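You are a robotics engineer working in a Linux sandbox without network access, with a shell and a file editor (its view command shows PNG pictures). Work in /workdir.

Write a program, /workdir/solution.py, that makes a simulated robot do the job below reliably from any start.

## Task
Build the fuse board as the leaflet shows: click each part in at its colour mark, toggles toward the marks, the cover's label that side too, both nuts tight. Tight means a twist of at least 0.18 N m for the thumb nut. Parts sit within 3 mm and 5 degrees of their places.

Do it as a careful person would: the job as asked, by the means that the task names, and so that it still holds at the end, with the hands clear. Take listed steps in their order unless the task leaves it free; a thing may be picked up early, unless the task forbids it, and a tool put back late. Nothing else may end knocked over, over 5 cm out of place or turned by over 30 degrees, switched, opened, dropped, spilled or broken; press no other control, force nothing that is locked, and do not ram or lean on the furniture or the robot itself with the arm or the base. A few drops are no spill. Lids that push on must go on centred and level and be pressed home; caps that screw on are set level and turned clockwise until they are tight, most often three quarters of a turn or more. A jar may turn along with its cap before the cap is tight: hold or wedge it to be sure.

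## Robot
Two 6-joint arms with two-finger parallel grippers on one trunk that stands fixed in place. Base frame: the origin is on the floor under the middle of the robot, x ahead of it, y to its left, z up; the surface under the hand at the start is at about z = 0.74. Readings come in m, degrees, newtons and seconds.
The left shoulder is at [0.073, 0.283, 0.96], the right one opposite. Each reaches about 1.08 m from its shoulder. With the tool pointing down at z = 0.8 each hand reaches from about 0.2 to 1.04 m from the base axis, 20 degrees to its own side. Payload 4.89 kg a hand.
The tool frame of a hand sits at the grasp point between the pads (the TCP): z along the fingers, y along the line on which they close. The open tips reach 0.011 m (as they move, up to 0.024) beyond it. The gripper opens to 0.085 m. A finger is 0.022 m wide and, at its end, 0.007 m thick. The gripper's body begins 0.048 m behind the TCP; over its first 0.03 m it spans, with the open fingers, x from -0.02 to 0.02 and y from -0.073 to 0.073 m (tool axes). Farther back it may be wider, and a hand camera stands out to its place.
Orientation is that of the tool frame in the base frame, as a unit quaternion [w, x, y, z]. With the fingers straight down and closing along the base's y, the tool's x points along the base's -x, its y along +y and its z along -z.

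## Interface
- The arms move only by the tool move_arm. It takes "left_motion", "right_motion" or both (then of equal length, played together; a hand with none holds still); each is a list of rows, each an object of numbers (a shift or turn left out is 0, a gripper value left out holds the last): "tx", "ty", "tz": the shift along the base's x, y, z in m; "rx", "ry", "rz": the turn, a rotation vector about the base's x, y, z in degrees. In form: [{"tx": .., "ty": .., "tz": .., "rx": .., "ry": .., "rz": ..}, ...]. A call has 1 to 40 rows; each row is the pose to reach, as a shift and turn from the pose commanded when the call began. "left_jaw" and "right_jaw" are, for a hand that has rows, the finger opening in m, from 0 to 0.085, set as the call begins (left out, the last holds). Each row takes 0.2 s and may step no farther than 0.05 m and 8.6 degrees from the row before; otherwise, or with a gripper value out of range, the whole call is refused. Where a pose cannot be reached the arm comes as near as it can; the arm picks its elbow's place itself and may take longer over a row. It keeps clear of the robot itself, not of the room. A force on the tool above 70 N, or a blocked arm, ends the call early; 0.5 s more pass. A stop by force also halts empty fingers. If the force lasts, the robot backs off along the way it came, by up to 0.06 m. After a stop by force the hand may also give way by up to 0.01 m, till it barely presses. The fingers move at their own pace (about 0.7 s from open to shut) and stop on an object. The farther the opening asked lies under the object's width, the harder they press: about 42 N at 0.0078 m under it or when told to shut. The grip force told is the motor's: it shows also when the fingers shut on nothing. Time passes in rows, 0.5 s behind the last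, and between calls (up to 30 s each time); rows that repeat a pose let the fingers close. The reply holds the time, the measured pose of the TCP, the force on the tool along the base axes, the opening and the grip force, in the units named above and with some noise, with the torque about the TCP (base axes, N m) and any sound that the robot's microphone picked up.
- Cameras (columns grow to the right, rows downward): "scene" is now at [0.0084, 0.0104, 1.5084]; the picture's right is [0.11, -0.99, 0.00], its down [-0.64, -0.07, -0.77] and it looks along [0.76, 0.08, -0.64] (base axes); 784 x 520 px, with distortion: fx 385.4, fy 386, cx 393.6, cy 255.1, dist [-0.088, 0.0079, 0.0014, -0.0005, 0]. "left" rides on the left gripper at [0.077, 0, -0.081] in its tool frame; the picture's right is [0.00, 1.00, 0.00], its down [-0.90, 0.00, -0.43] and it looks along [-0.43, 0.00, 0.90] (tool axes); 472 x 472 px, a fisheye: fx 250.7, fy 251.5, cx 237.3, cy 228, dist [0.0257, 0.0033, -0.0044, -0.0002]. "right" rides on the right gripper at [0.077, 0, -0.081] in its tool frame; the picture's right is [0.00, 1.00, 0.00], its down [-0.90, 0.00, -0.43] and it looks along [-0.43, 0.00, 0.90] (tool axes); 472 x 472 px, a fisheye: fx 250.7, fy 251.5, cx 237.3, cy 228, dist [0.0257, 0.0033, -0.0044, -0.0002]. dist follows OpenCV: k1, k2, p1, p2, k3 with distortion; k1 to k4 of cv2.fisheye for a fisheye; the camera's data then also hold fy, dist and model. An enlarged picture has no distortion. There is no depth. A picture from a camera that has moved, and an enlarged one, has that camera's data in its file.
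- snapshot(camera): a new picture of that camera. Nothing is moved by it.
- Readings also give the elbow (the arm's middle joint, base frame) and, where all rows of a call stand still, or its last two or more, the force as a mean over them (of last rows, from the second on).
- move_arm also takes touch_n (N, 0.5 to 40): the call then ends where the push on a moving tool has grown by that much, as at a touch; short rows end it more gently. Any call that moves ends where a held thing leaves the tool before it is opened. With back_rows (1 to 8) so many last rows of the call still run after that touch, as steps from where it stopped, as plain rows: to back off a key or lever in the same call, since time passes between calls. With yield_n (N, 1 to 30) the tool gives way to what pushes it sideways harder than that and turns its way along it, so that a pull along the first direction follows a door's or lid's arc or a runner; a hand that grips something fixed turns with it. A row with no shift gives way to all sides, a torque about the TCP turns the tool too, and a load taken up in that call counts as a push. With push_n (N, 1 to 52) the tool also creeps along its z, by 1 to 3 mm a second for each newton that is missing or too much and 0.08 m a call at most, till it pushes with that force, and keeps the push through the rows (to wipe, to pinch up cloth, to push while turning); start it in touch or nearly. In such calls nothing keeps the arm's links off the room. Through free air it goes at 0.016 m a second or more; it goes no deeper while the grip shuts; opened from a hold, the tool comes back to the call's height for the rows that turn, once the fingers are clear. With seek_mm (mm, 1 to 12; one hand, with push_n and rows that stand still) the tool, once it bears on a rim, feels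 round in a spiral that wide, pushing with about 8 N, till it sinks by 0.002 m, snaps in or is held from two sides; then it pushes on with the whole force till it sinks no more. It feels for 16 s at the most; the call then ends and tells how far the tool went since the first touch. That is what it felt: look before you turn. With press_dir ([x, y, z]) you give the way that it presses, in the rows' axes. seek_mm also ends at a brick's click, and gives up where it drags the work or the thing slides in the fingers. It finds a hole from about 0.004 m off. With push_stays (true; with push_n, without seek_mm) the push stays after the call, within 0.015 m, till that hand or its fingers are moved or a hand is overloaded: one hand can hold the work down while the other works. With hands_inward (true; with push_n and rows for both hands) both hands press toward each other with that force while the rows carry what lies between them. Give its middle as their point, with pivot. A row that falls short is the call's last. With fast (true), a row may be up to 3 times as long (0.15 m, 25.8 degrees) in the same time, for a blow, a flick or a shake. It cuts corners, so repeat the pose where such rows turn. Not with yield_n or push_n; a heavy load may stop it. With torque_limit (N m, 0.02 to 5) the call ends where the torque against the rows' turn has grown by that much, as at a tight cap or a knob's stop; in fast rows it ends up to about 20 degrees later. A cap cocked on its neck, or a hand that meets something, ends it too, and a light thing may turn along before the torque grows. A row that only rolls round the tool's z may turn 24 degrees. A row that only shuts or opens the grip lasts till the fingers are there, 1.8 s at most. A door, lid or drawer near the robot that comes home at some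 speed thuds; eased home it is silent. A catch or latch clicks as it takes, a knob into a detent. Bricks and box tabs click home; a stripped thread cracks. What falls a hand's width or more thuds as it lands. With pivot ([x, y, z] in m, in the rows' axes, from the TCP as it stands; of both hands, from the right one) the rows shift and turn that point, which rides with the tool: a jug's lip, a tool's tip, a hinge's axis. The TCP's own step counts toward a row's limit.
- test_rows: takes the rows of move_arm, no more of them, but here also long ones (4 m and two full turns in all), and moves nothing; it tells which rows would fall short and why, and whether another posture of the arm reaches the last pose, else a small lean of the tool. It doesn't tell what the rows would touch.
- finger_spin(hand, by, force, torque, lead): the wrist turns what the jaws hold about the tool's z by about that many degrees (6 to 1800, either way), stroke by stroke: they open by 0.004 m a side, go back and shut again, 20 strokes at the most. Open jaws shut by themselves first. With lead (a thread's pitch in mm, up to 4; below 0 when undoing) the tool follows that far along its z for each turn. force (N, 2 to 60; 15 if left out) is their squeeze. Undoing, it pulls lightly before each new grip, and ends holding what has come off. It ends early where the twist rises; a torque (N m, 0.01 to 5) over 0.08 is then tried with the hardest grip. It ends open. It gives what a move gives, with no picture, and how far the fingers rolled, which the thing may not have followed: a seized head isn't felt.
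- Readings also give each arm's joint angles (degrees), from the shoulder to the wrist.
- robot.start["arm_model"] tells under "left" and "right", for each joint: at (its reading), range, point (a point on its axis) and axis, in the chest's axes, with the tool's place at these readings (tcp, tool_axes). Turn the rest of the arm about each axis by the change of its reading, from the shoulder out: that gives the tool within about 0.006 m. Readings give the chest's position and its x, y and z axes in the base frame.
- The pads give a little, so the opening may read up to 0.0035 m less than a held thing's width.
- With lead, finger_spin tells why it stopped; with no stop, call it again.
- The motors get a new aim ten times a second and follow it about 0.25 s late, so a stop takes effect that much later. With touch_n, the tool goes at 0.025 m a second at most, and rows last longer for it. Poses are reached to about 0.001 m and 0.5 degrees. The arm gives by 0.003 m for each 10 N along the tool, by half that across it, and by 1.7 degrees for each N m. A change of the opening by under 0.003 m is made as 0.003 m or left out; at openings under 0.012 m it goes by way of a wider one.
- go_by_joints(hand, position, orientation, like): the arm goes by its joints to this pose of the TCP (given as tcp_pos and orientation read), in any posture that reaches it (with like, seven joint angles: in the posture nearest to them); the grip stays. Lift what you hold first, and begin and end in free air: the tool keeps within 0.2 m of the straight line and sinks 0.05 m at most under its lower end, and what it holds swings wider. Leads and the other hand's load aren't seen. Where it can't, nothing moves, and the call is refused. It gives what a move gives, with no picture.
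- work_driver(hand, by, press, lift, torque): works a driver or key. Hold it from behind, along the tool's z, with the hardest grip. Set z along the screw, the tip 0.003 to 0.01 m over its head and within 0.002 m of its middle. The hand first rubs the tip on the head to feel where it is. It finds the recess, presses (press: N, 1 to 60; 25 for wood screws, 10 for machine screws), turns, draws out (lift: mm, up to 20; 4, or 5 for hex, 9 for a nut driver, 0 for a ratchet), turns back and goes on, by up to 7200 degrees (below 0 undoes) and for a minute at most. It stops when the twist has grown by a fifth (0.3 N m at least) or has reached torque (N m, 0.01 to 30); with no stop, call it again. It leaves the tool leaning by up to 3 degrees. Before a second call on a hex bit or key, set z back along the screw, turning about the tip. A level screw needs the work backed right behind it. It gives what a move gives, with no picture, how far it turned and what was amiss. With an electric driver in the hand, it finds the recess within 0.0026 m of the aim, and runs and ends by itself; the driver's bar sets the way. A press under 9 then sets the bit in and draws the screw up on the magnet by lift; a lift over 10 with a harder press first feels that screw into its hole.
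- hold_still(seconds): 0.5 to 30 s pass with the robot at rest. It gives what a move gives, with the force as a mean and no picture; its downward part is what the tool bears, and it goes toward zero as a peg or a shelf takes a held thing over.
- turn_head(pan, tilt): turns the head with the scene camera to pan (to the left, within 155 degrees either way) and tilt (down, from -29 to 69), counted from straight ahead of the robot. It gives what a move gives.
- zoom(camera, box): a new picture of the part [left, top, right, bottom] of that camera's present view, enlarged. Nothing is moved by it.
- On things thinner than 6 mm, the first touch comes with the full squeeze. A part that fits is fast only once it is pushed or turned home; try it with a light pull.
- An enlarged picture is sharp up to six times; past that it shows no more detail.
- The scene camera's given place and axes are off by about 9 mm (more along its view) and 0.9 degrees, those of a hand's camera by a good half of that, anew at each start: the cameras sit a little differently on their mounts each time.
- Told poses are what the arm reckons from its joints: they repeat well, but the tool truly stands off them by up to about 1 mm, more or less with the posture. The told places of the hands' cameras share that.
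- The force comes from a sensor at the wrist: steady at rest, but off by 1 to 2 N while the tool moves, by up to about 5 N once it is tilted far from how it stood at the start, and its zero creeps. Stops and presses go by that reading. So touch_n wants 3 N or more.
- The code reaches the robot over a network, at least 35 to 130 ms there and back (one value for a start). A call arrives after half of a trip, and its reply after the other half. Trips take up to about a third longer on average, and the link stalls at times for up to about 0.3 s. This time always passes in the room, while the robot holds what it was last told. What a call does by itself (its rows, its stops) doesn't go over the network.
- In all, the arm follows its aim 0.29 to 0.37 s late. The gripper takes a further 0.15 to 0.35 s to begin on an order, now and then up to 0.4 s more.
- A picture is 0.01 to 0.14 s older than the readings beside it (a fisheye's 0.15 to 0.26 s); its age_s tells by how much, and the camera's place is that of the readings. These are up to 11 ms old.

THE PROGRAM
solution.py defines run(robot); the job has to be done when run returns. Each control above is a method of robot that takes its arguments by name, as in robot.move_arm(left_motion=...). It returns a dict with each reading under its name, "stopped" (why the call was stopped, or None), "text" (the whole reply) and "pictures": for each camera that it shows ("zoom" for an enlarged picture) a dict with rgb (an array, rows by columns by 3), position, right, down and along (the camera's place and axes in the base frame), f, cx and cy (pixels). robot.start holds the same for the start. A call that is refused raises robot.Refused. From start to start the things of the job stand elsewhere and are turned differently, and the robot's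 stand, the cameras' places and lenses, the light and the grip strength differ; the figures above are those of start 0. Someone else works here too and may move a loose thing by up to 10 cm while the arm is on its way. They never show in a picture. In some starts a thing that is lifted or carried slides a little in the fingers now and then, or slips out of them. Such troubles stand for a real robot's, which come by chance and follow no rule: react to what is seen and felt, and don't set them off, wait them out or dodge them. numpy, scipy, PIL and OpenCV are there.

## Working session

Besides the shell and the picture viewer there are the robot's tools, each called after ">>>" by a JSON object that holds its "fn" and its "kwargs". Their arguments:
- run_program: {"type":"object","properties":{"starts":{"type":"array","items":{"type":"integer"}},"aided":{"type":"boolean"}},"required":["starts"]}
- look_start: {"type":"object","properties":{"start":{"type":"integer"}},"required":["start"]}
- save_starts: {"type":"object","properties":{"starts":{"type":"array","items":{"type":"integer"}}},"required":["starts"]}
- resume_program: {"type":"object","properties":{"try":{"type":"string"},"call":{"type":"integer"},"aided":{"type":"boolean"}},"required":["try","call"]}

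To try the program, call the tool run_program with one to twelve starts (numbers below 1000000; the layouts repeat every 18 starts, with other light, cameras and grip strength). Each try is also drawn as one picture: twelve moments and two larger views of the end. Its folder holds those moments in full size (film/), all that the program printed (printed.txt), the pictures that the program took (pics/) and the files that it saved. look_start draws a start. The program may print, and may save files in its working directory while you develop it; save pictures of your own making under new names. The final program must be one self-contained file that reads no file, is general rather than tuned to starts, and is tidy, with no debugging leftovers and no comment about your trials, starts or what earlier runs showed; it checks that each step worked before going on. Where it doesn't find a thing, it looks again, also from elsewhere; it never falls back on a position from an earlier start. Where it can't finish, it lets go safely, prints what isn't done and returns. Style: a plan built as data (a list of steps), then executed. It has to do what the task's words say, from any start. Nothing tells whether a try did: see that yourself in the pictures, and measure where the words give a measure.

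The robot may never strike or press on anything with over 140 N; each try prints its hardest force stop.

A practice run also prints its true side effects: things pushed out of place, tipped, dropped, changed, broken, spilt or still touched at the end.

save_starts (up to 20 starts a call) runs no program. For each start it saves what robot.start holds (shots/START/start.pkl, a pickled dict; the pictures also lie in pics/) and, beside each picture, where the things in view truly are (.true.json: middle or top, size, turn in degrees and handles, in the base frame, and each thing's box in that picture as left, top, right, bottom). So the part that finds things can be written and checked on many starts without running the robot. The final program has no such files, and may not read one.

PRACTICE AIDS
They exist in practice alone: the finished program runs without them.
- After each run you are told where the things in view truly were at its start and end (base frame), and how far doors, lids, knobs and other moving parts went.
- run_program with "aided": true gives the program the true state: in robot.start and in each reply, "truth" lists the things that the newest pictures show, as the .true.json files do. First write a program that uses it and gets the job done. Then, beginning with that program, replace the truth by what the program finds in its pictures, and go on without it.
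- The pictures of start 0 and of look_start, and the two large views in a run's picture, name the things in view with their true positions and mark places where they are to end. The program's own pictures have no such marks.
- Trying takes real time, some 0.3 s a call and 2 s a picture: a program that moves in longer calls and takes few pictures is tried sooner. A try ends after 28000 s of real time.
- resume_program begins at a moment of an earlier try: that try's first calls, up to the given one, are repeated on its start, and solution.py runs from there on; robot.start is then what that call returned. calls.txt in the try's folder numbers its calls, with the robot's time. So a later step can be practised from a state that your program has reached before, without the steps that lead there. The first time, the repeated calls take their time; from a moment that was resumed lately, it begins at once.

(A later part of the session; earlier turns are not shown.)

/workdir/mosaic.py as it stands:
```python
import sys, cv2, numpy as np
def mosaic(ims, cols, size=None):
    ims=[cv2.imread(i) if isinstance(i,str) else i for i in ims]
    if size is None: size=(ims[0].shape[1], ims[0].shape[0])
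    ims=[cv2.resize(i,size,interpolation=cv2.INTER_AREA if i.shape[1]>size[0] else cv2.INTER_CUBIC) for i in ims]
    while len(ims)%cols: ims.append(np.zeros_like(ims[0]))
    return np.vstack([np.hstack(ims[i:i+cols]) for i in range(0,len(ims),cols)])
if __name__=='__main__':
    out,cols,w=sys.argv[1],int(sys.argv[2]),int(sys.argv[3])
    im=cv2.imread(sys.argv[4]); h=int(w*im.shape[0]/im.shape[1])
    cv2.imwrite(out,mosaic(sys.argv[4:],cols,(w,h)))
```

```bash
cd /workdir && cat > sec.sh <<'EOF'
#!/bin/bash
# sec.sh run step [n] : the log of a step, compact
awk -v a="STEP $2 " 'index($0,a)==1{p=1;print;next} /^STEP/{p=0} p' runs/$1/printed.txt | sed -E "s/ r[0-9]+ move_arm//; s/\{\} //; s/ +/ /g; s/\[ /[/g; s/ \]/]/g; s/, 'press_dir': \[0, 0, -1\]//; s/\{'stops so far.*//; s/stopped in row ([0-9]+) \((left|right) hand\): the force on the tool changed.*/TOUCH@\1/; s/ M\[[^]]*\]//; s/'//g" | cut -c1-170 | ${3:-cat}
EOF
chmod +x sec.sh; ./sec.sh 012_start1 6 "head -62" | tail -32; echo; ./sec.sh 012_start0 11 "head -60" | tail -34; grep "fit inspect" runs/012_start*/printed.txt | sed -E 's/ +/ /g' | cut -c10-130
```

```text
 #379 t579.6 right n4 {touch_n: 5} p[0.672 0.0348 0.8244] F[-0.3 0.1 -0.9] o0.0448 
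 fit sight_load #380 d[1.2 -0.04 -0.2 0.09 -0.42 -0.04] sup0.43 n221 col[0.43 0.93] f375
 fit examine_board #384 d[2.37 -0.34 0.07 0. -0.03 -0.01] sup0.85 n99 col[0.88 0.26] f428
 #385 t581.7 right n3 p[0.6716 0.0337 0.8234] F[-0.5 0.1 -1.1] o0.0448 
 #386 t583.1 right n3 p[0.6711 0.0347 0.825] F[-0.3 0.2 -1.1] o0.0448 
 #387 t584.4 right n3 p[0.6715 0.0338 0.8246] F[-0.5 0.3 -0.9] o0.0448 
 #388 t587.0 right n9 {push_n: 20} p[0.6714 0.0337 0.8163] F[-4.9 -2.2 18.3] o0.0448 
 #389 t589.5 right n9 {push_n: 35} p[0.6716 0.0338 0.8161] F[-8.6 -5.1 33.1] o0.0448 
 #390 t592.1 right n9 {push_n: 50} p[0.6718 0.0343 0.8145] F[-11. -5.2 46.] o0.0448 
 #391 t599.9 right n9 {push_n: 50, seek_mm: 3} p[0.6634 0.0379 0.8166] F[-1.6 -0.4 0.5] o0.0451 stopped in row 9 (right hand): it sank and bears again, or is held from tw
 #392 t602.5 right n9 {push_n: 2} p[0.6633 0.0379 0.8166] F[-0.6 -0.1 0.1] o0.0451 
 #393 t603.8 right n1 {right_jaw: 0.0558} p[0.6637 0.0382 0.8157] F[0.2 -0.2 0.2] o0.056 
 #394 t605.0 right n2 p[0.6638 0.0379 0.8585] F[-0.5 0.3 -0.6] o0.056 
 fit inspect #395 d[-0.09 -2.31 -1.3 -2.2 0.08 -3.19] sup0.30 n119 col[0.52 0.47] f554
black breaker: it does not sit in its place
 #396 t608.7 right n14 p[0.7667 -0.3688 1.0799] F[-0.5 0.2 -0.1] o0.056 
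 #403 t613.2 right n9 p[0.7657 -0.0992 1.0797] F[-0.1 -0.2 0.] o0.056 
 #410 t619.3 right n11 p[0.4497 -0.3603 1.2697] F[0.2 -0.1 0.1] o0.056 
 #411 t622.5 left n12 p[0.7646 0.1705 1.0792] F[-0.5 0.1 -1.6] o0.0851 
 #418 t629.7 left n9 p[0.7635 0.4315 1.0798] F[0. 0.3 -1.3] o0.0851 
 #425 t633.7 left n9 p[0.4499 0.3597 1.2699] F[0.2 0.6 -1.1] o0.0851 
 #432 t648.3 right n16 p[0.5502 -0.4228 0.9596] F[-0.1 0. 0.2] o0.056 
 #435 t654.5 right n21 p[0.7739 -0.5657 0.9593] F[0. -0.3 0.3] o0.056 
 #436 t656.2 right n5 p[0.7904 -0.5757 0.9594] F[-0.5 0.1 0.1] o0.056 
 #439 t662.2 right n24 p[0.5672 -0.2033 0.9595] F[0.3 -0.3 -0.4] o0.056 
 #440 t663.9 right n5 p[0.549 -0.1724 0.9593] F[0.1 -0.1 0.3] o0.056 
 #443 t669.6 right n20 p[0.7702 -0.3141 0.9601] F[0.1 -0.1 -0.1] o0.056 
 #444 t671.4 right n5 p[0.7897 -0.3263 0.9599] F[-0.2 -0.3 0.1] o0.056 
 #447 t677.3 right n24 p[0.5666 0.0003 0.9591] F[0. 0.3 -0.1] o0.056 
 #448 t679.1 right n5 p[0.5483 0.0271 0.9592] F[0. -0.2 -0.3] o0.056 
 #451 t685.1 right n21 p[0.7735 -0.1155 0.9592] F[-0.2 -0.2 -0.2] o0.056 
 #452 t686.8 right n5 p[0.7881 -0.1252 0.9593] F[0. 0.4 0.2] o0.056 

 fit examine_board #634 d[0.07 0.3 0.01 0.01 -0.03 0.32] sup1.00 n164 col[0.89 0.33] f431
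 #635 t937.5 left n4 {touch_n: 5} p[0.7681 0.1572 0.784] F[0.4 0.5 1.1] o0.0499 
 fit sight_load #636 d[1.08 0.5 -1.77 0.02 -0.49 0.] sup0.04 n104 col[-0.19 0.99] f611
 fit examine_board #637 d[-0.16 -0.32 0.18 -0. -0. 0.04] sup1.00 n62 col[0.81 0.19] f214
 #638 t939.0 left n3 p[0.7677 0.1554 0.7847] F[0.1 8.4 -0.6] o0.0499 
 #639 t940.2 left n3 p[0.768 0.1546 0.7854] F[-0.2 11.1 -1.9] o0.0499 
 #640 t941.5 left n3 p[0.7675 0.1536 0.7861] F[1.9 11.8 -0.4] o0.0499 
 #641 t943.9 left n9 {push_n: 20} p[0.7681 0.1536 0.7766] F[-3.4 11.6 20.9] o0.0499 {heard: snap, stops so far: 1, the hardest at 70 N}
 #642 t946.4 left n9 {push_n: 2} p[0.7681 0.1535 0.7767] F[2.6 10.3 2.7] o0.0499 
 #643 t948.5 left n1 {left_jaw: 0.0609} p[0.7681 0.1535 0.7767] F[0.1 0.7 0.9] o0.0607 
 #644 t949.9 left n4 p[0.7666 0.149 0.8537] F[-0.2 0.3 -0.3] o0.0607 
 #645 t950.8 left n1 p[0.7681 0.1534 0.8549] F[0.1 -0.2 0.4] o0.0607 
 fit inspect #646 d[0. 0. 0. 0. 0. 0.] sup0.00 n0 col[0. 0.] f1050
end stop: it does not sit in its place
 #647 t953.9 left n12 p[0.4502 0.3604 1.2691] F[0.2 0.6 0.4] o0.0607 
 #648 t957.4 right n14 p[0.8696 -0.3745 1.0797] F[0. 0.2 0.6] o0.0607 
 #655 t960.9 right n10 p[0.7768 -0.104 1.088] F[0.5 0.2 0.1] o0.0607 
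 #662 t964.6 right n11 p[0.4495 -0.3597 1.2706] F[-0.4 0.6 0.1] o0.0607 
 #663 t967.7 left n12 p[0.773 0.1657 1.0879] F[0.8 0.8 0.5] o0.0607 
 #670 t971.1 left n10 p[0.8614 0.4255 1.08] F[0.6 0.2 0.6] o0.0607 
 #677 t974.6 left n11 p[0.4501 0.3598 1.2696] F[0.6 0.5 0.6] o0.0607 
 #684 t986.5 right n16 p[0.6547 -0.4295 0.9598] F[-0.3 0.6 0.5] o0.0607 
 #687 t992.3 right n21 p[0.879 -0.5699 0.9602] F[-0.1 0.5 0.5] o0.0607 
 #688 t994.0 right n5 p[0.8945 -0.5795 0.9597] F[-0.1 0.3 0.1] o0.0607 
 #691 t999.7 right n24 p[0.6707 -0.21 0.9605] F[0.1 0. 0.4] o0.0607 
 #692 t1001.3 right n5 p[0.6523 -0.1792 0.9599] F[0.2 0. 0.3] o0.0607 
 #695 t1006.9 right n20 p[0.8728 -0.3181 0.9604] F[-0.1 0.4 -0.3] o0.0607 
 #696 t1008.5 right n5 p[0.892 -0.3309 0.9602] F[-0.7 0.3 0.2] o0.0607 
 #699 t1013.5 right n20 p[0.6671 -0.0045 0.9598] F[0.1 0.4 -0.4] o0.0607 
 #700 t1015.2 right n5 p[0.6494 0.0214 0.96] F[0. -0.1 0.1] o0.0607 
 #703 t1020.8 right n20 p[0.87 -0.1181 0.9593] F[-0.5 0.4 0.1] o0.0607 
 #704 t1022.4 right n5 p[0.8886 -0.1307 0.9597] F[-0.2 0.3 0.5] o0.0607 
 #707 t1026.0 right n13 p[0.4502 -0.3597 1.2699] F[0.2 0.3 0.1] o0.0607 
 #708 t1029.7 left n15 p[0.6471 0.2214 0.9604] F[0.3 -0.2 0.9] o0.0607 
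start0/printed.txt: fit inspect #149 d[-0.05 0.23 -0.27 0.24 0.02 -0.1 ] sup0.90 n142 col[0.86 0.93] f992
start0/printed.txt: fit inspect #196 d[-0.17 0.13 0.07 -0.17 0.03 0.1 ] sup0.92 n141 col[0.87 0.92] f982
start0/printed.txt: fit inspect #235 d[-0.14 -0.39 -0.49 -0.22 0.09 0.34] sup0.89 n142 col[0.81 0.93] f966
start0/printed.txt: fit inspect #290 d[-0.48 -1.25 0.18 -0.33 0.14 0.6 ] sup0.85 n293 col[0.9 1. ] f571
start0/printed.txt: fit inspect #346 d[ 0.35 0.03 0.28 -0.07 -0.01 -0.11] sup0.83 n295 col[0.61 1. ] f554
start0/printed.txt: fit inspect #388 d[ 0.57 0.99 -0.4 -0.04 -0.24 0.02] sup0.83 n127 col[0.82 0.44] f564
start0/printed.txt: fit inspect #431 d[-1.19 -0.17 -0.81 -0.31 -0.57 0.09] sup0.70 n90 col[0.89 0.39] f570
start0/printed.txt: fit inspect #475 d[ 0.05 0.64 -0.12 -0.07 -0.09 -0.02] sup0.78 n237 col[0.77 1. ] f581
start0/printed.txt: fit inspect #517 d[ 0.48 0.27 -0.38 -0.16 -0.33 0.01] sup0.85 n123 col[0.85 0.47] f564
start0/printed.txt: fit inspect #568 d[ 0.35 0.24 -0.58 -0.11 -0.36 0.1 ] sup0.85 n122 col[0.84 0.45] f565
start0/printed.txt: fit inspect #607 d[-0.14 0.47 0.15 -0.45 0.37 -0.12] sup0.84 n237 col[0.66 1. ] f580
start0/printed.txt: fit inspect #646 d[0. 0. 0. 0. 0. 0.] sup0.00 n0 col[0. 0.] f1050
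start1/printed.txt: fit inspect #145 d[-0.18 -0.53 0.2 -0.06 -0.01 0.12] sup0.92 n143 col[0.79 0.95] f907
start1/printed.txt: fit inspect #181 d[ 0.23 -0.03 0.03 0.2 -0.13 -0.36] sup0.94 n142 col[0.83 0.92] f914
start1/printed.txt: fit inspect #216 d[-0.2 -0.49 -0.25 -0.36 -0.04 -0.28] sup0.98 n142 col[0.85 0.93] f913
start1/printed.txt: fit inspect #270 d[-0.24 0.66 -0.16 -0.09 0.34 -0.03] sup0.88 n293 col[0.9 1. ] f510
start1/printed.txt: fit inspect #309 d[ 0.07 0.1 0.01 0.05 -0.01 -0.14] sup0.84 n295 col[0.75 1. ] f510
start1/printed.txt: fit inspect #350 d[ 0.19 0.5 0.17 0.07 -0.17 0.03] sup0.86 n125 col[0.86 0.48] f520
start1/printed.txt: fit inspect #395 d[-0.09 -2.31 -1.3 -2.2 0.08 -3.19] sup0.30 n119 col[0.52 0.47] f554
start4/printed.txt: fit inspect #169 d[ 0.14 0.29 -0.72 -0. 0.08 0.4 ] sup0.89 n141 col[0.87 0.89] f966
start4/printed.txt: fit inspect #205 d[-0.19 -0.34 -0.67 -0.53 0.02 -0.19] sup0.99 n142 col[0.87 0.89] f971
start4/printed.txt: fit inspect #242 d[-0.44 0.14 -0.5 -0.22 0.11 0.19] sup0.89 n140 col[0.89 0.89] f964
```

```bash
cd /workdir && ./sec.sh 012_start1 6 "head -31" | tail -13; echo; ./sec.sh 012_start0 11 "head -27" | tail -24; R=runs/012_start1; Q=runs/012_start0; python3 mosaic.py v/a.png 4 400 $R/f037[0-9]_sight_load.jpg $R/f0380* $R/f0384* $Q/f06[23][0-9]_sight_load.jpg; ls $R/f037[0-9]_sight_load.jpg $Q/f06[23][0-9]_sight_load.jpg
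```

```text
 #365 t559.6 right n11 {right_jaw: 0.0559} p[0.4947 0.1161 0.8543] F[-0.6 -0.2 -0.3] o0.056 
 fit examine #366 d[0.02 0.1 -0.14 0.01 0.06 0.04] sup0.81 n239 col[0.76 1.] f392
 fit examine #366 d[-0.02 -0.1 -0.12 -0.03 -0.05 0.05] sup0.72 n240 col[0.65 1.] f392
 #367 t561.9 right n2 {touch_n: 5} p[0.495 0.1158 0.8262] F[-0.1 -0.4 -0.4] o0.056 
 #368 t563.6 right n2 {touch_n: 5} p[0.495 0.1159 0.8072] F[-0.5 -0.4 0.] o0.056 
 #369 t565.0 right n1 {right_jaw: 0.0329} p[0.4949 0.1159 0.8072] F[-0.9 -0.4 2.2] o0.0448 
 fit sight_load #370 d[0.8 -0.18 -0.27 0.12 0.18 -0.18] sup0.71 n221 col[0.73 0.94] f373
 #371 t566.7 right n4 p[0.4945 0.1153 0.9021] F[-0.3 -0.1 -1.2] o0.0448 
 #372 t571.6 right n20 p[0.6223 0.0577 0.9015] F[-0.4 -0.2 -1.4] o0.0448 
 #373 t574.5 right n11 p[0.6714 0.0345 0.9016] F[-0.2 -0.3 -1.2] o0.0448 
 fit sight_load #374 d[0.69 -0.27 -0.14 0.03 0.19 -0.15] sup0.78 n221 col[0.93 0.93] f375
 fit examine_board #378 d[-0.12 0.52 -0.13 0.02 -0.01 0.01] sup1.00 n170 col[0.9 0.43] f577
 #379 t579.6 right n4 {touch_n: 5} p[0.672 0.0348 0.8244] F[-0.3 0.1 -0.9] o0.0448 

 fit examine #609 d[0.31 -0.7 -0.82 0.24 -0.08 -0.] sup1.00 n118 col[0.98 1.] f656
 #610 t896.5 right n3 {touch_n: 5} p[0.5847 0.0613 0.7853] F[0.3 0.9 2.4] o0.0612 
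 #611 t898.1 right n2 {touch_n: 5} p[0.5839 0.0613 0.7659] F[0.2 1.1 2.3] o0.0612 
 #612 t899.3 right n1 {right_jaw: 0.038} p[0.5839 0.0613 0.766] F[0.4 1.1 2.2] o0.0499 
 fit sight_load #613 d[0.09 0.29 -1.2 -0.04 0.31 0.02] sup0.94 n108 col[0.95 1.] f657
 #614 t900.9 right n4 p[0.5839 0.0612 0.8611] F[0.4 0.9 1.6] o0.0499 
 #615 t904.5 right n15 p[0.5926 0.0196 0.8571] F[-2.1 -1.6 -2.6] o0.0499 
 fit sight_load #616 d[0.07 0.46 -0.8 -0.01 0.54 0.05] sup0.93 n107 col[0.89 1.] f661
 #617 t909.3 right n4 {touch_n: 5} p[0.5921 0.0199 0.7662] F[-1.7 -1.4 -2.5] o0.0499 
 #618 t911.5 right n6 {touch_n: 3} p[0.5912 0.0196 0.7625] F[-1.5 -2. -1.8] o0.0499 TOUCH@6
 #619 t912.8 right n1 {right_jaw: 0.0609} p[0.5912 0.0196 0.7625] F[-1.6 -1.7 -2.4] o0.0607 
 #620 t914.2 right n4 p[0.5912 0.0192 0.8537] F[-1.6 -2. -3.3] o0.0607 
PLAN end stop 0.2s left cost1.5 w50 lean 5->5 tcp[10.1 0. 28.] from [0.592 0.041] to [0.769 0.145] up[0 0 1] F
 #621 t918.5 right n17 p[0.4503 -0.3593 1.2696] F[-0.2 0.6 0.5] o0.0607 
 #622 t922.6 left n17 {left_jaw: 0.061} p[0.5912 0.0507 0.8559] F[0.3 0.9 0.7] o0.0612 
 fit examine #623 d[0.27 0.47 -0.23 0.03 0.04 0.27] sup0.98 n98 col[0.94 1.] f753
 #624 t926.3 left n3 {touch_n: 5} p[0.5896 0.0517 0.7875] F[0.2 0.7 0.8] o0.0612 
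 #625 t927.9 left n2 {touch_n: 5} p[0.59 0.0507 0.7679] F[0.3 0.2 1.1] o0.0612 
 #626 t929.2 left n1 {left_jaw: 0.038} p[0.59 0.0507 0.768] F[0.3 0.1 1.5] o0.0499 
 fit sight_load #627 d[-1.71 0.52 -0.49 -0.14 0.3 0.11] sup0.96 n115 col[0.93 0.99] f613
 #628 t930.7 left n4 p[0.5901 0.051 0.8628] F[-0.3 0.2 0.3] o0.0499 
 #629 t933.0 left n8 p[0.7683 0.157 0.8635] F[-0.4 0.3 0.3] o0.0499 
 fit sight_load #630 d[-1.62 0.51 -0.57 -0.14 0.2 0.14] sup0.97 n115 col[0.95 0.99] f611
 fit examine_board #634 d[0.07 0.3 0.01 0.01 -0.03 0.32] sup1.00 n164 col[0.89 0.33] f431
runs/012_start0/f0627_sight_load.jpg
runs/012_start0/f0630_sight_load.jpg
runs/012_start0/f0636_sight_load.jpg
runs/012_start1/f0370_sight_load.jpg
runs/012_start1/f0374_sight_load.jpg
```

View /workdir/v/a.png

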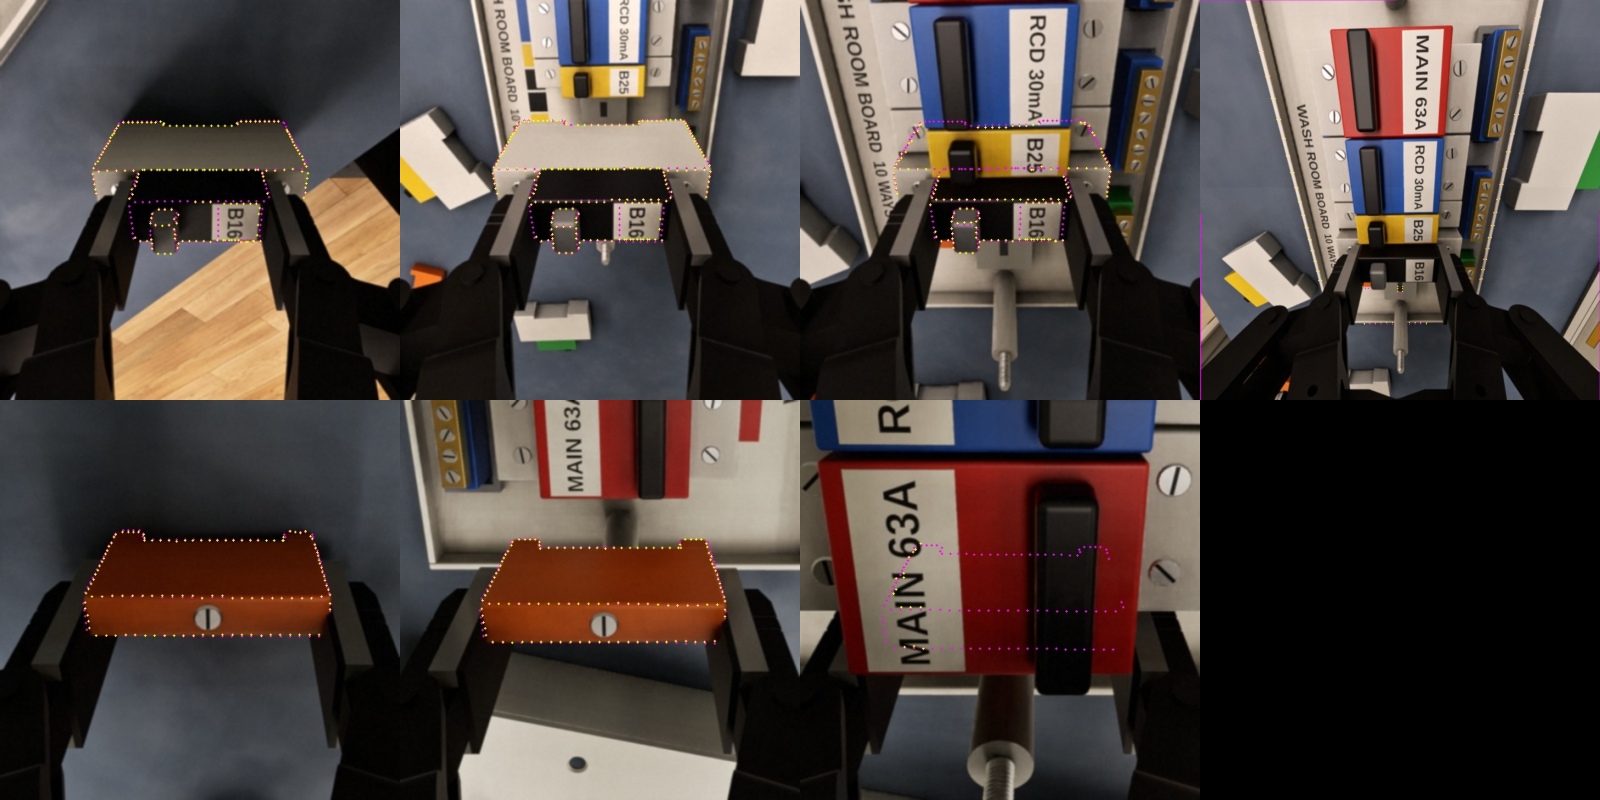

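```bash
cd /workdir && grep -n -m1 -B12 -A5 "stops so far" runs/012_start0/printed.txt | sed -E "s/ r[0-9]+ move_arm//; s/ +/ /g; s/ M\[[^]]*\]//" | cut -c1-250; grep -h "fit examine_board" runs/012_start[014]/printed.txt | sed -E 's/ +/ /g; s/fit examine_board//; s/col.*//' | paste - - | head -24
```

```text
403- #495 t722.2 right n4 {} p[ 0.7247 -0.2128 0.9022] F[-0.1 0.3 -0.9] o0.0449 
404- #496 t727.7 right n24 {} p[ 0.7673 -0.0146 0.9013] F[-0.2 -0.6 -0.6] o0.0449 
405- #497 t729.4 right n5 {} p[ 0.7701 -0.0023 0.9012] F[-0.3 -0.4 -0.4] o0.0449 
406- fit sight_load #498 d[ 0.66 -0.44 0.04 -0.05 0.19 -0. ] sup0.83 n223 col[0.92 0.93] f416
407- fit examine_board #502 d[-0.08 -0.22 0.13 -0.01 -0.05 0. ] sup1.00 n166 col[0.9 0.33] f577
408- #503 t733.8 right n4 {'touch_n': 5} p[ 0.7702 -0.0027 0.8242] F[ 0.3 0.1 -0.2] o0.0449 
409- fit sight_load #504 d[ 0.93 -0.28 -0.07 0.06 -0.17 -0.02] sup0.50 n223 col[0.56 0.93] f416
410- fit examine_board #508 d[ 0.02 -0.17 0.05 0.01 -0.03 0.02] sup1.00 n130 col[0.84 0.19] f429
411- #509 t735.4 right n3 {} p[ 0.7688 -0.0003 0.824 ] F[ 0. 0.2 -0.4] o0.0449 
412- #510 t736.6 right n3 {} p[ 0.7701 -0.0004 0.8247] F[-0.4 -0.2 -0.8] o0.0449 
413- #511 t737.9 right n3 {} p[ 0.7698 -0.0002 0.8241] F[ 0. -0.4 -0.4] o0.0449 
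414- #512 t740.3 right n9 {'push_n': 20, 'press_dir': [0, 0, -1]} p[0.7701 0.0003 0.8189] F[-0.1 0.7 17.7] o0.0449 
415: #513 t742.4 right n9 {'push_n': 35, 'press_dir': [0, 0, -1]} p[0.77 0.0002 0.8153] F[-3.1 0.2 0.7] o0.0449 stopped in row 8 (right hand): the force on the tool passed its limit at 70 N (the readings are from after the stop); the commanded pose i
416- #514 t744.9 right n9 {'push_n': 2, 'press_dir': [0, 0, -1]} p[0.7701 0.0002 0.8153] F[0. 0. 1.6] o0.0449 {'stops so far': '1, the hardest at 70 N'}
417- #515 t745.9 right n1 {'right_jaw': 0.0559} p[0.7701 0.0002 0.8153] F[0.4 0.1 0.3] o0.0561 {'stops so far': '1, the hardest at 70 N'}
418- #516 t747.0 right n2 {} p[0.7704 0.0002 0.8544] F[0.3 0. 0.3] o0.0561 {'stops so far': '1, the hardest at 70 N'}
419- fit inspect #517 d[ 0.48 0.27 -0.38 -0.16 -0.33 0.01] sup0.85 n123 col[0.85 0.47] f564
420-CKPT 517 done 8
  #137 d[ 0.6 0.28 0.16 -0.02 -0.02 0.01] sup1.00 n475 	  #141 d[-0.14 0.13 -0.1 -0.02 0.02 -0.02] sup1.00 n308 
  #186 d[-0.2 -0.5 0.01 -0. 0.01 -0.03] sup1.00 n504 	  #189 d[-0.04 0.23 -0.11 0. -0.02 -0. ] sup1.00 n332 
  #223 d[ 0.7 -0.68 -0.14 0.01 0. -0.03] sup1.00 n435 	  #227 d[-0.2 -0.1 -0.03 -0. -0. 0. ] sup1.00 n274 
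  #276 d[-0.46 -0.3 0.17 -0.01 0.05 0.01] sup1.00 n187 	  #282 d[ 0.07 -0.09 -0.2 -0.01 0.01 0.06] sup0.96 n204 
  #332 d[-0.41 -0.39 0.01 -0.03 0.03 0.3 ] sup1.00 n300 	  #338 d[-0.19 0.13 -0. 0. 0.01 0.03] sup1.00 n259 
  #373 d[ 0.1 -0.62 -0. -0.01 -0.05 -0.01] sup1.00 n190 	  #379 d[-0.15 0.05 0.02 -0.02 -0.07 -0. ] sup0.99 n173 
  #415 d[ 0.06 -0.14 0.14 -0.01 -0.01 -0.01] sup1.00 n197 	  #421 d[ 2.25 -0.06 -0.02 0.01 -0.01 0.02] sup0.88 n128 
  #459 d[-1.73 0.84 0.1 -0.02 0.1 0. ] sup0.98 n255 	  #465 d[-0.02 -0.21 -0.2 0.05 0.04 0.02] sup1.00 n220 
  #502 d[-0.08 -0.22 0.13 -0.01 -0.05 0. ] sup1.00 n166 	  #508 d[ 0.02 -0.17 0.05 0.01 -0.03 0.02] sup1.00 n130 
  #556 d[ 0.22 0.29 -0.47 -0.03 -0.1 -0.18] sup0.94 n176 	  #560 d[-0.26 -0.18 0.37 0.01 0.02 0.17] sup1.00 n122 
  #594 d[-0.02 0.63 -0.38 0.01 0.08 0.04] sup0.94 n159 	  #600 d[ 0.06 -0.27 0.23 0. 0. -0.01] sup1.00 n127 
  #634 d[ 0.07 0.3 0.01 0.01 -0.03 0.32] sup1.00 n164 	  #637 d[-0.16 -0.32 0.18 -0. -0. 0.04] sup1.00 n62 
  #765 d[ 2.63 0. -0.03 -0. -0.02 0.13] sup1.00 n168 	  #133 d[-0.32 -0.2 -0.12 0.06 0.01 0. ] sup1.00 n479 
  #136 d[-0.09 -0.27 -0.22 0.01 0. 0.01] sup1.00 n218 	  #170 d[ 0.11 0.66 0.15 0.04 0.01 -0.02] sup1.00 n490 
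  #173 d[ 0.15 -0.1 0.11 -0.03 0.01 -0.01] sup1.00 n307 	  #205 d[ 0.04 0.24 0.02 0.02 0.01 -0.01] sup1.00 n444 
  #209 d[-0.24 -0.31 0.04 0.01 -0. -0.01] sup1.00 n223 	  #258 d[ 0.08 -0.05 0.03 -0.02 -0.08 -0. ] sup1.00 n189 
  #264 d[-0.14 0.13 -0.17 -0.05 -0.02 0.02] sup0.94 n213 	  #296 d[ 0.31 0.73 0.07 -0. 0.03 -0.18] sup1.00 n273 
  #302 d[ 0.11 0.06 0.08 0.01 0.04 -0. ] sup1.00 n251 	  #336 d[-0.38 0.21 -0.07 -0.01 -0.04 -0.02] sup1.00 n174 
  #342 d[ 0.12 -0.14 -0.02 0. -0.04 -0.02] sup1.00 n114 	  #378 d[-0.12 0.52 -0.13 0.02 -0.01 0.01] sup1.00 n170 
  #384 d[ 2.37 -0.34 0.07 0. -0.03 -0.01] sup0.85 n99 	  #513 d[-2.32 0.23 0.13 -0.01 0.01 -0.09] sup0.91 n137 
  #159 d[ 0.62 0.36 0.27 -0.03 -0.03 -0.01] sup1.00 n485 	  #163 d[-0.26 0.1 0.09 -0.02 0.03 -0.01] sup1.00 n313 
  #194 d[ 0.07 -0.58 -0.42 0.04 -0. 0.09] sup1.00 n504 	  #197 d[-0.07 0.03 0.35 -0.02 0. -0. ] sup1.00 n327 
  #230 d[ 0.1 -0.22 -0.24 0.03 0. 0.06] sup0.99 n427 	  #234 d[-0.08 -0.02 0.15 -0. -0.01 0.01] sup1.00 n255 
```

```bash
cd /workdir && grep -h "push_n" runs/012_start[014]/printed.txt | sed -E "s/ r[0-9]+ move_arm//; s/ +/ /g; s/ M\[[^]]*\]//; s/, 'press_dir': \[0, 0, -1\]//; s/t[0-9.]+ //; s/n9 //; s/'push_n': //; s/, 'stops.*//; s/\{'stops.*//" | grep -v "{2}" | cut -c1-100 | head -40
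```

```text
 #145 left {20} p[0.8284 0.1261 0.7719] F[-7.2 0.6 19.8] o0.0561 {'heard': 'snap'}
 #192 left {20} p[0.834 0.0501 0.7754] F[-2.3 2.3 19.1] o0.0561 {'heard': 'snap'}
 #231 right {20} p[ 0.8324 -0.0259 0.7765] F[-8.1 -0.6 18.8] o0.0561 {'heard': 'snap'}
 #286 left {20} p[0.7687 0.123 0.8162] F[-2.5 0.4 16.9] o0.0449 {'heard': 'snap'}
 #341 right {20} p[0.7687 0.0865 0.8193] F[-3.9 -2.5 18.5] o0.0451 
 #342 right {35} p[0.7689 0.0867 0.8157] F[-8.7 -2.7 32.7] o0.0451 {'heard': 'snap'}
 #383 right {20} p[0.7697 0.0553 0.8191] F[-1.3 -1.9 18.4] o0.0449 
 #384 right {35} p[0.7694 0.0554 0.8153] F[-7.5 -4.8 33.1] o0.0449 {'heard': 'snap'}
 #424 right {20} p[0.7693 0.0341 0.8168] F[-1.1 -2.2 19.3] o0.0449 
 #425 right {35} p[0.7694 0.0342 0.8165] F[-7.1 -5.4 33.1] o0.0449 
 #426 right {50} p[0.7695 0.0337 0.8151] F[-6.3 -7.4 45. ] o0.0449 
 #427 right {50, 'seek_mm': 3} p[0.7686 0.0379 0.8156] F[-4.3 -2.1 2.1] o0.0449 stopped in row 9 (ri
 #469 right {20} p[0.7707 0.0184 0.8202] F[-1.3 -2.4 20.5] o0.0449 
 #470 right {35} p[0.771 0.0183 0.8191] F[-4.8 -4. 35.6] o0.0449 
 #471 right {50} p[0.7699 0.0184 0.8151] F[-11.9 -6.9 47.4] o0.0449 {'heard': 'snap'}
 #512 right {20} p[0.7701 0.0003 0.8189] F[-0.1 0.7 17.7] o0.0449 
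 #513 right {35} p[0.77 0.0002 0.8153] F[-3.1 0.2 0.7] o0.0449 stopped in row 8 (right hand): the fo
 #563 right {20} p[ 0.7703 -0.0183 0.8195] F[-1.8 -1.7 20.5] o0.0449 
 #564 right {35} p[ 0.77 -0.0181 0.8153] F[-8.3 -4.3 33.9] o0.0449 {'heard': 'snap'
 #602 right {20} p[ 0.7711 -0.0361 0.8199] F[-4.4 -1. 19.3] o0.0449 
 #603 right {35} p[ 0.7711 -0.0352 0.8155] F[-8.5 -1.5 33.5] o0.0449 {'heard': 'snap'
 #641 left {20} p[0.7681 0.1536 0.7766] F[-3.4 11.6 20.9] o0.0499 {'heard': 'snap'
 #140 right {20} p[0.7331 0.1261 0.7724] F[-6.3 -3.7 19.4] o0.056 
 #141 right {35} p[0.7325 0.1261 0.7712] F[-13.4 -7.8 35.2] o0.056 {'heard': 'snap'}
 #177 right {20} p[0.7338 0.0497 0.7764] F[-5.5 -0.5 19.9] o0.056 {'heard': 'snap'}
 #211 right {20} p[ 0.7336 -0.026 0.7779] F[-3. -0.2 20.4] o0.056 
 #212 right {35} p[ 0.7339 -0.0262 0.7729] F[-7. -4.5 33.5] o0.056 {'heard': 'snap'}
 #266 right {20} p[0.6714 0.1228 0.8165] F[-3.7 0.1 13. ] o0.0448 {'heard': 'snap'}
 #304 right {20} p[0.6713 0.0857 0.819 ] F[-4.8 -1.2 18.5] o0.0448 
 #305 right {35} p[0.6714 0.0862 0.8158] F[-10. -5. 34.1] o0.0448 {'heard': 'snap'}
 #344 right {20} p[0.672 0.0548 0.8201] F[-1.4 -0.9 19.5] o0.0448 
 #345 right {35} p[0.6722 0.055 0.8185] F[-4.7 -3. 33.2] o0.0448 
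 #346 right {50} p[0.6717 0.0549 0.8147] F[-10.9 -6.6 49.7] o0.0448 {'heard': 'snap'}
 #388 right {20} p[0.6714 0.0337 0.8163] F[-4.9 -2.2 18.3] o0.0448 
 #389 right {35} p[0.6716 0.0338 0.8161] F[-8.6 -5.1 33.1] o0.0448 
 #390 right {50} p[0.6718 0.0343 0.8145] F[-11. -5.2 46. ] o0.0448 
 #391 right {50, 'seek_mm': 3} p[0.6634 0.0379 0.8166] F[-1.6 -0.4 0.5] o0.0451 stopped in row 9 (ri
 #165 left {20} p[0.883 0.1263 0.7712] F[-5.7 -1. 18.8] o0.0559 {'heard': 'snap'}
 #201 left {20} p[0.8846 0.0503 0.7757] F[-2.6 -3.1 19.1] o0.0559 {'heard': 'snap'}
 #238 right {20} p[ 0.8822 -0.0264 0.7775] F[-5.1 0.7 19.6] o0.0559 {'heard': 'snap'}
```

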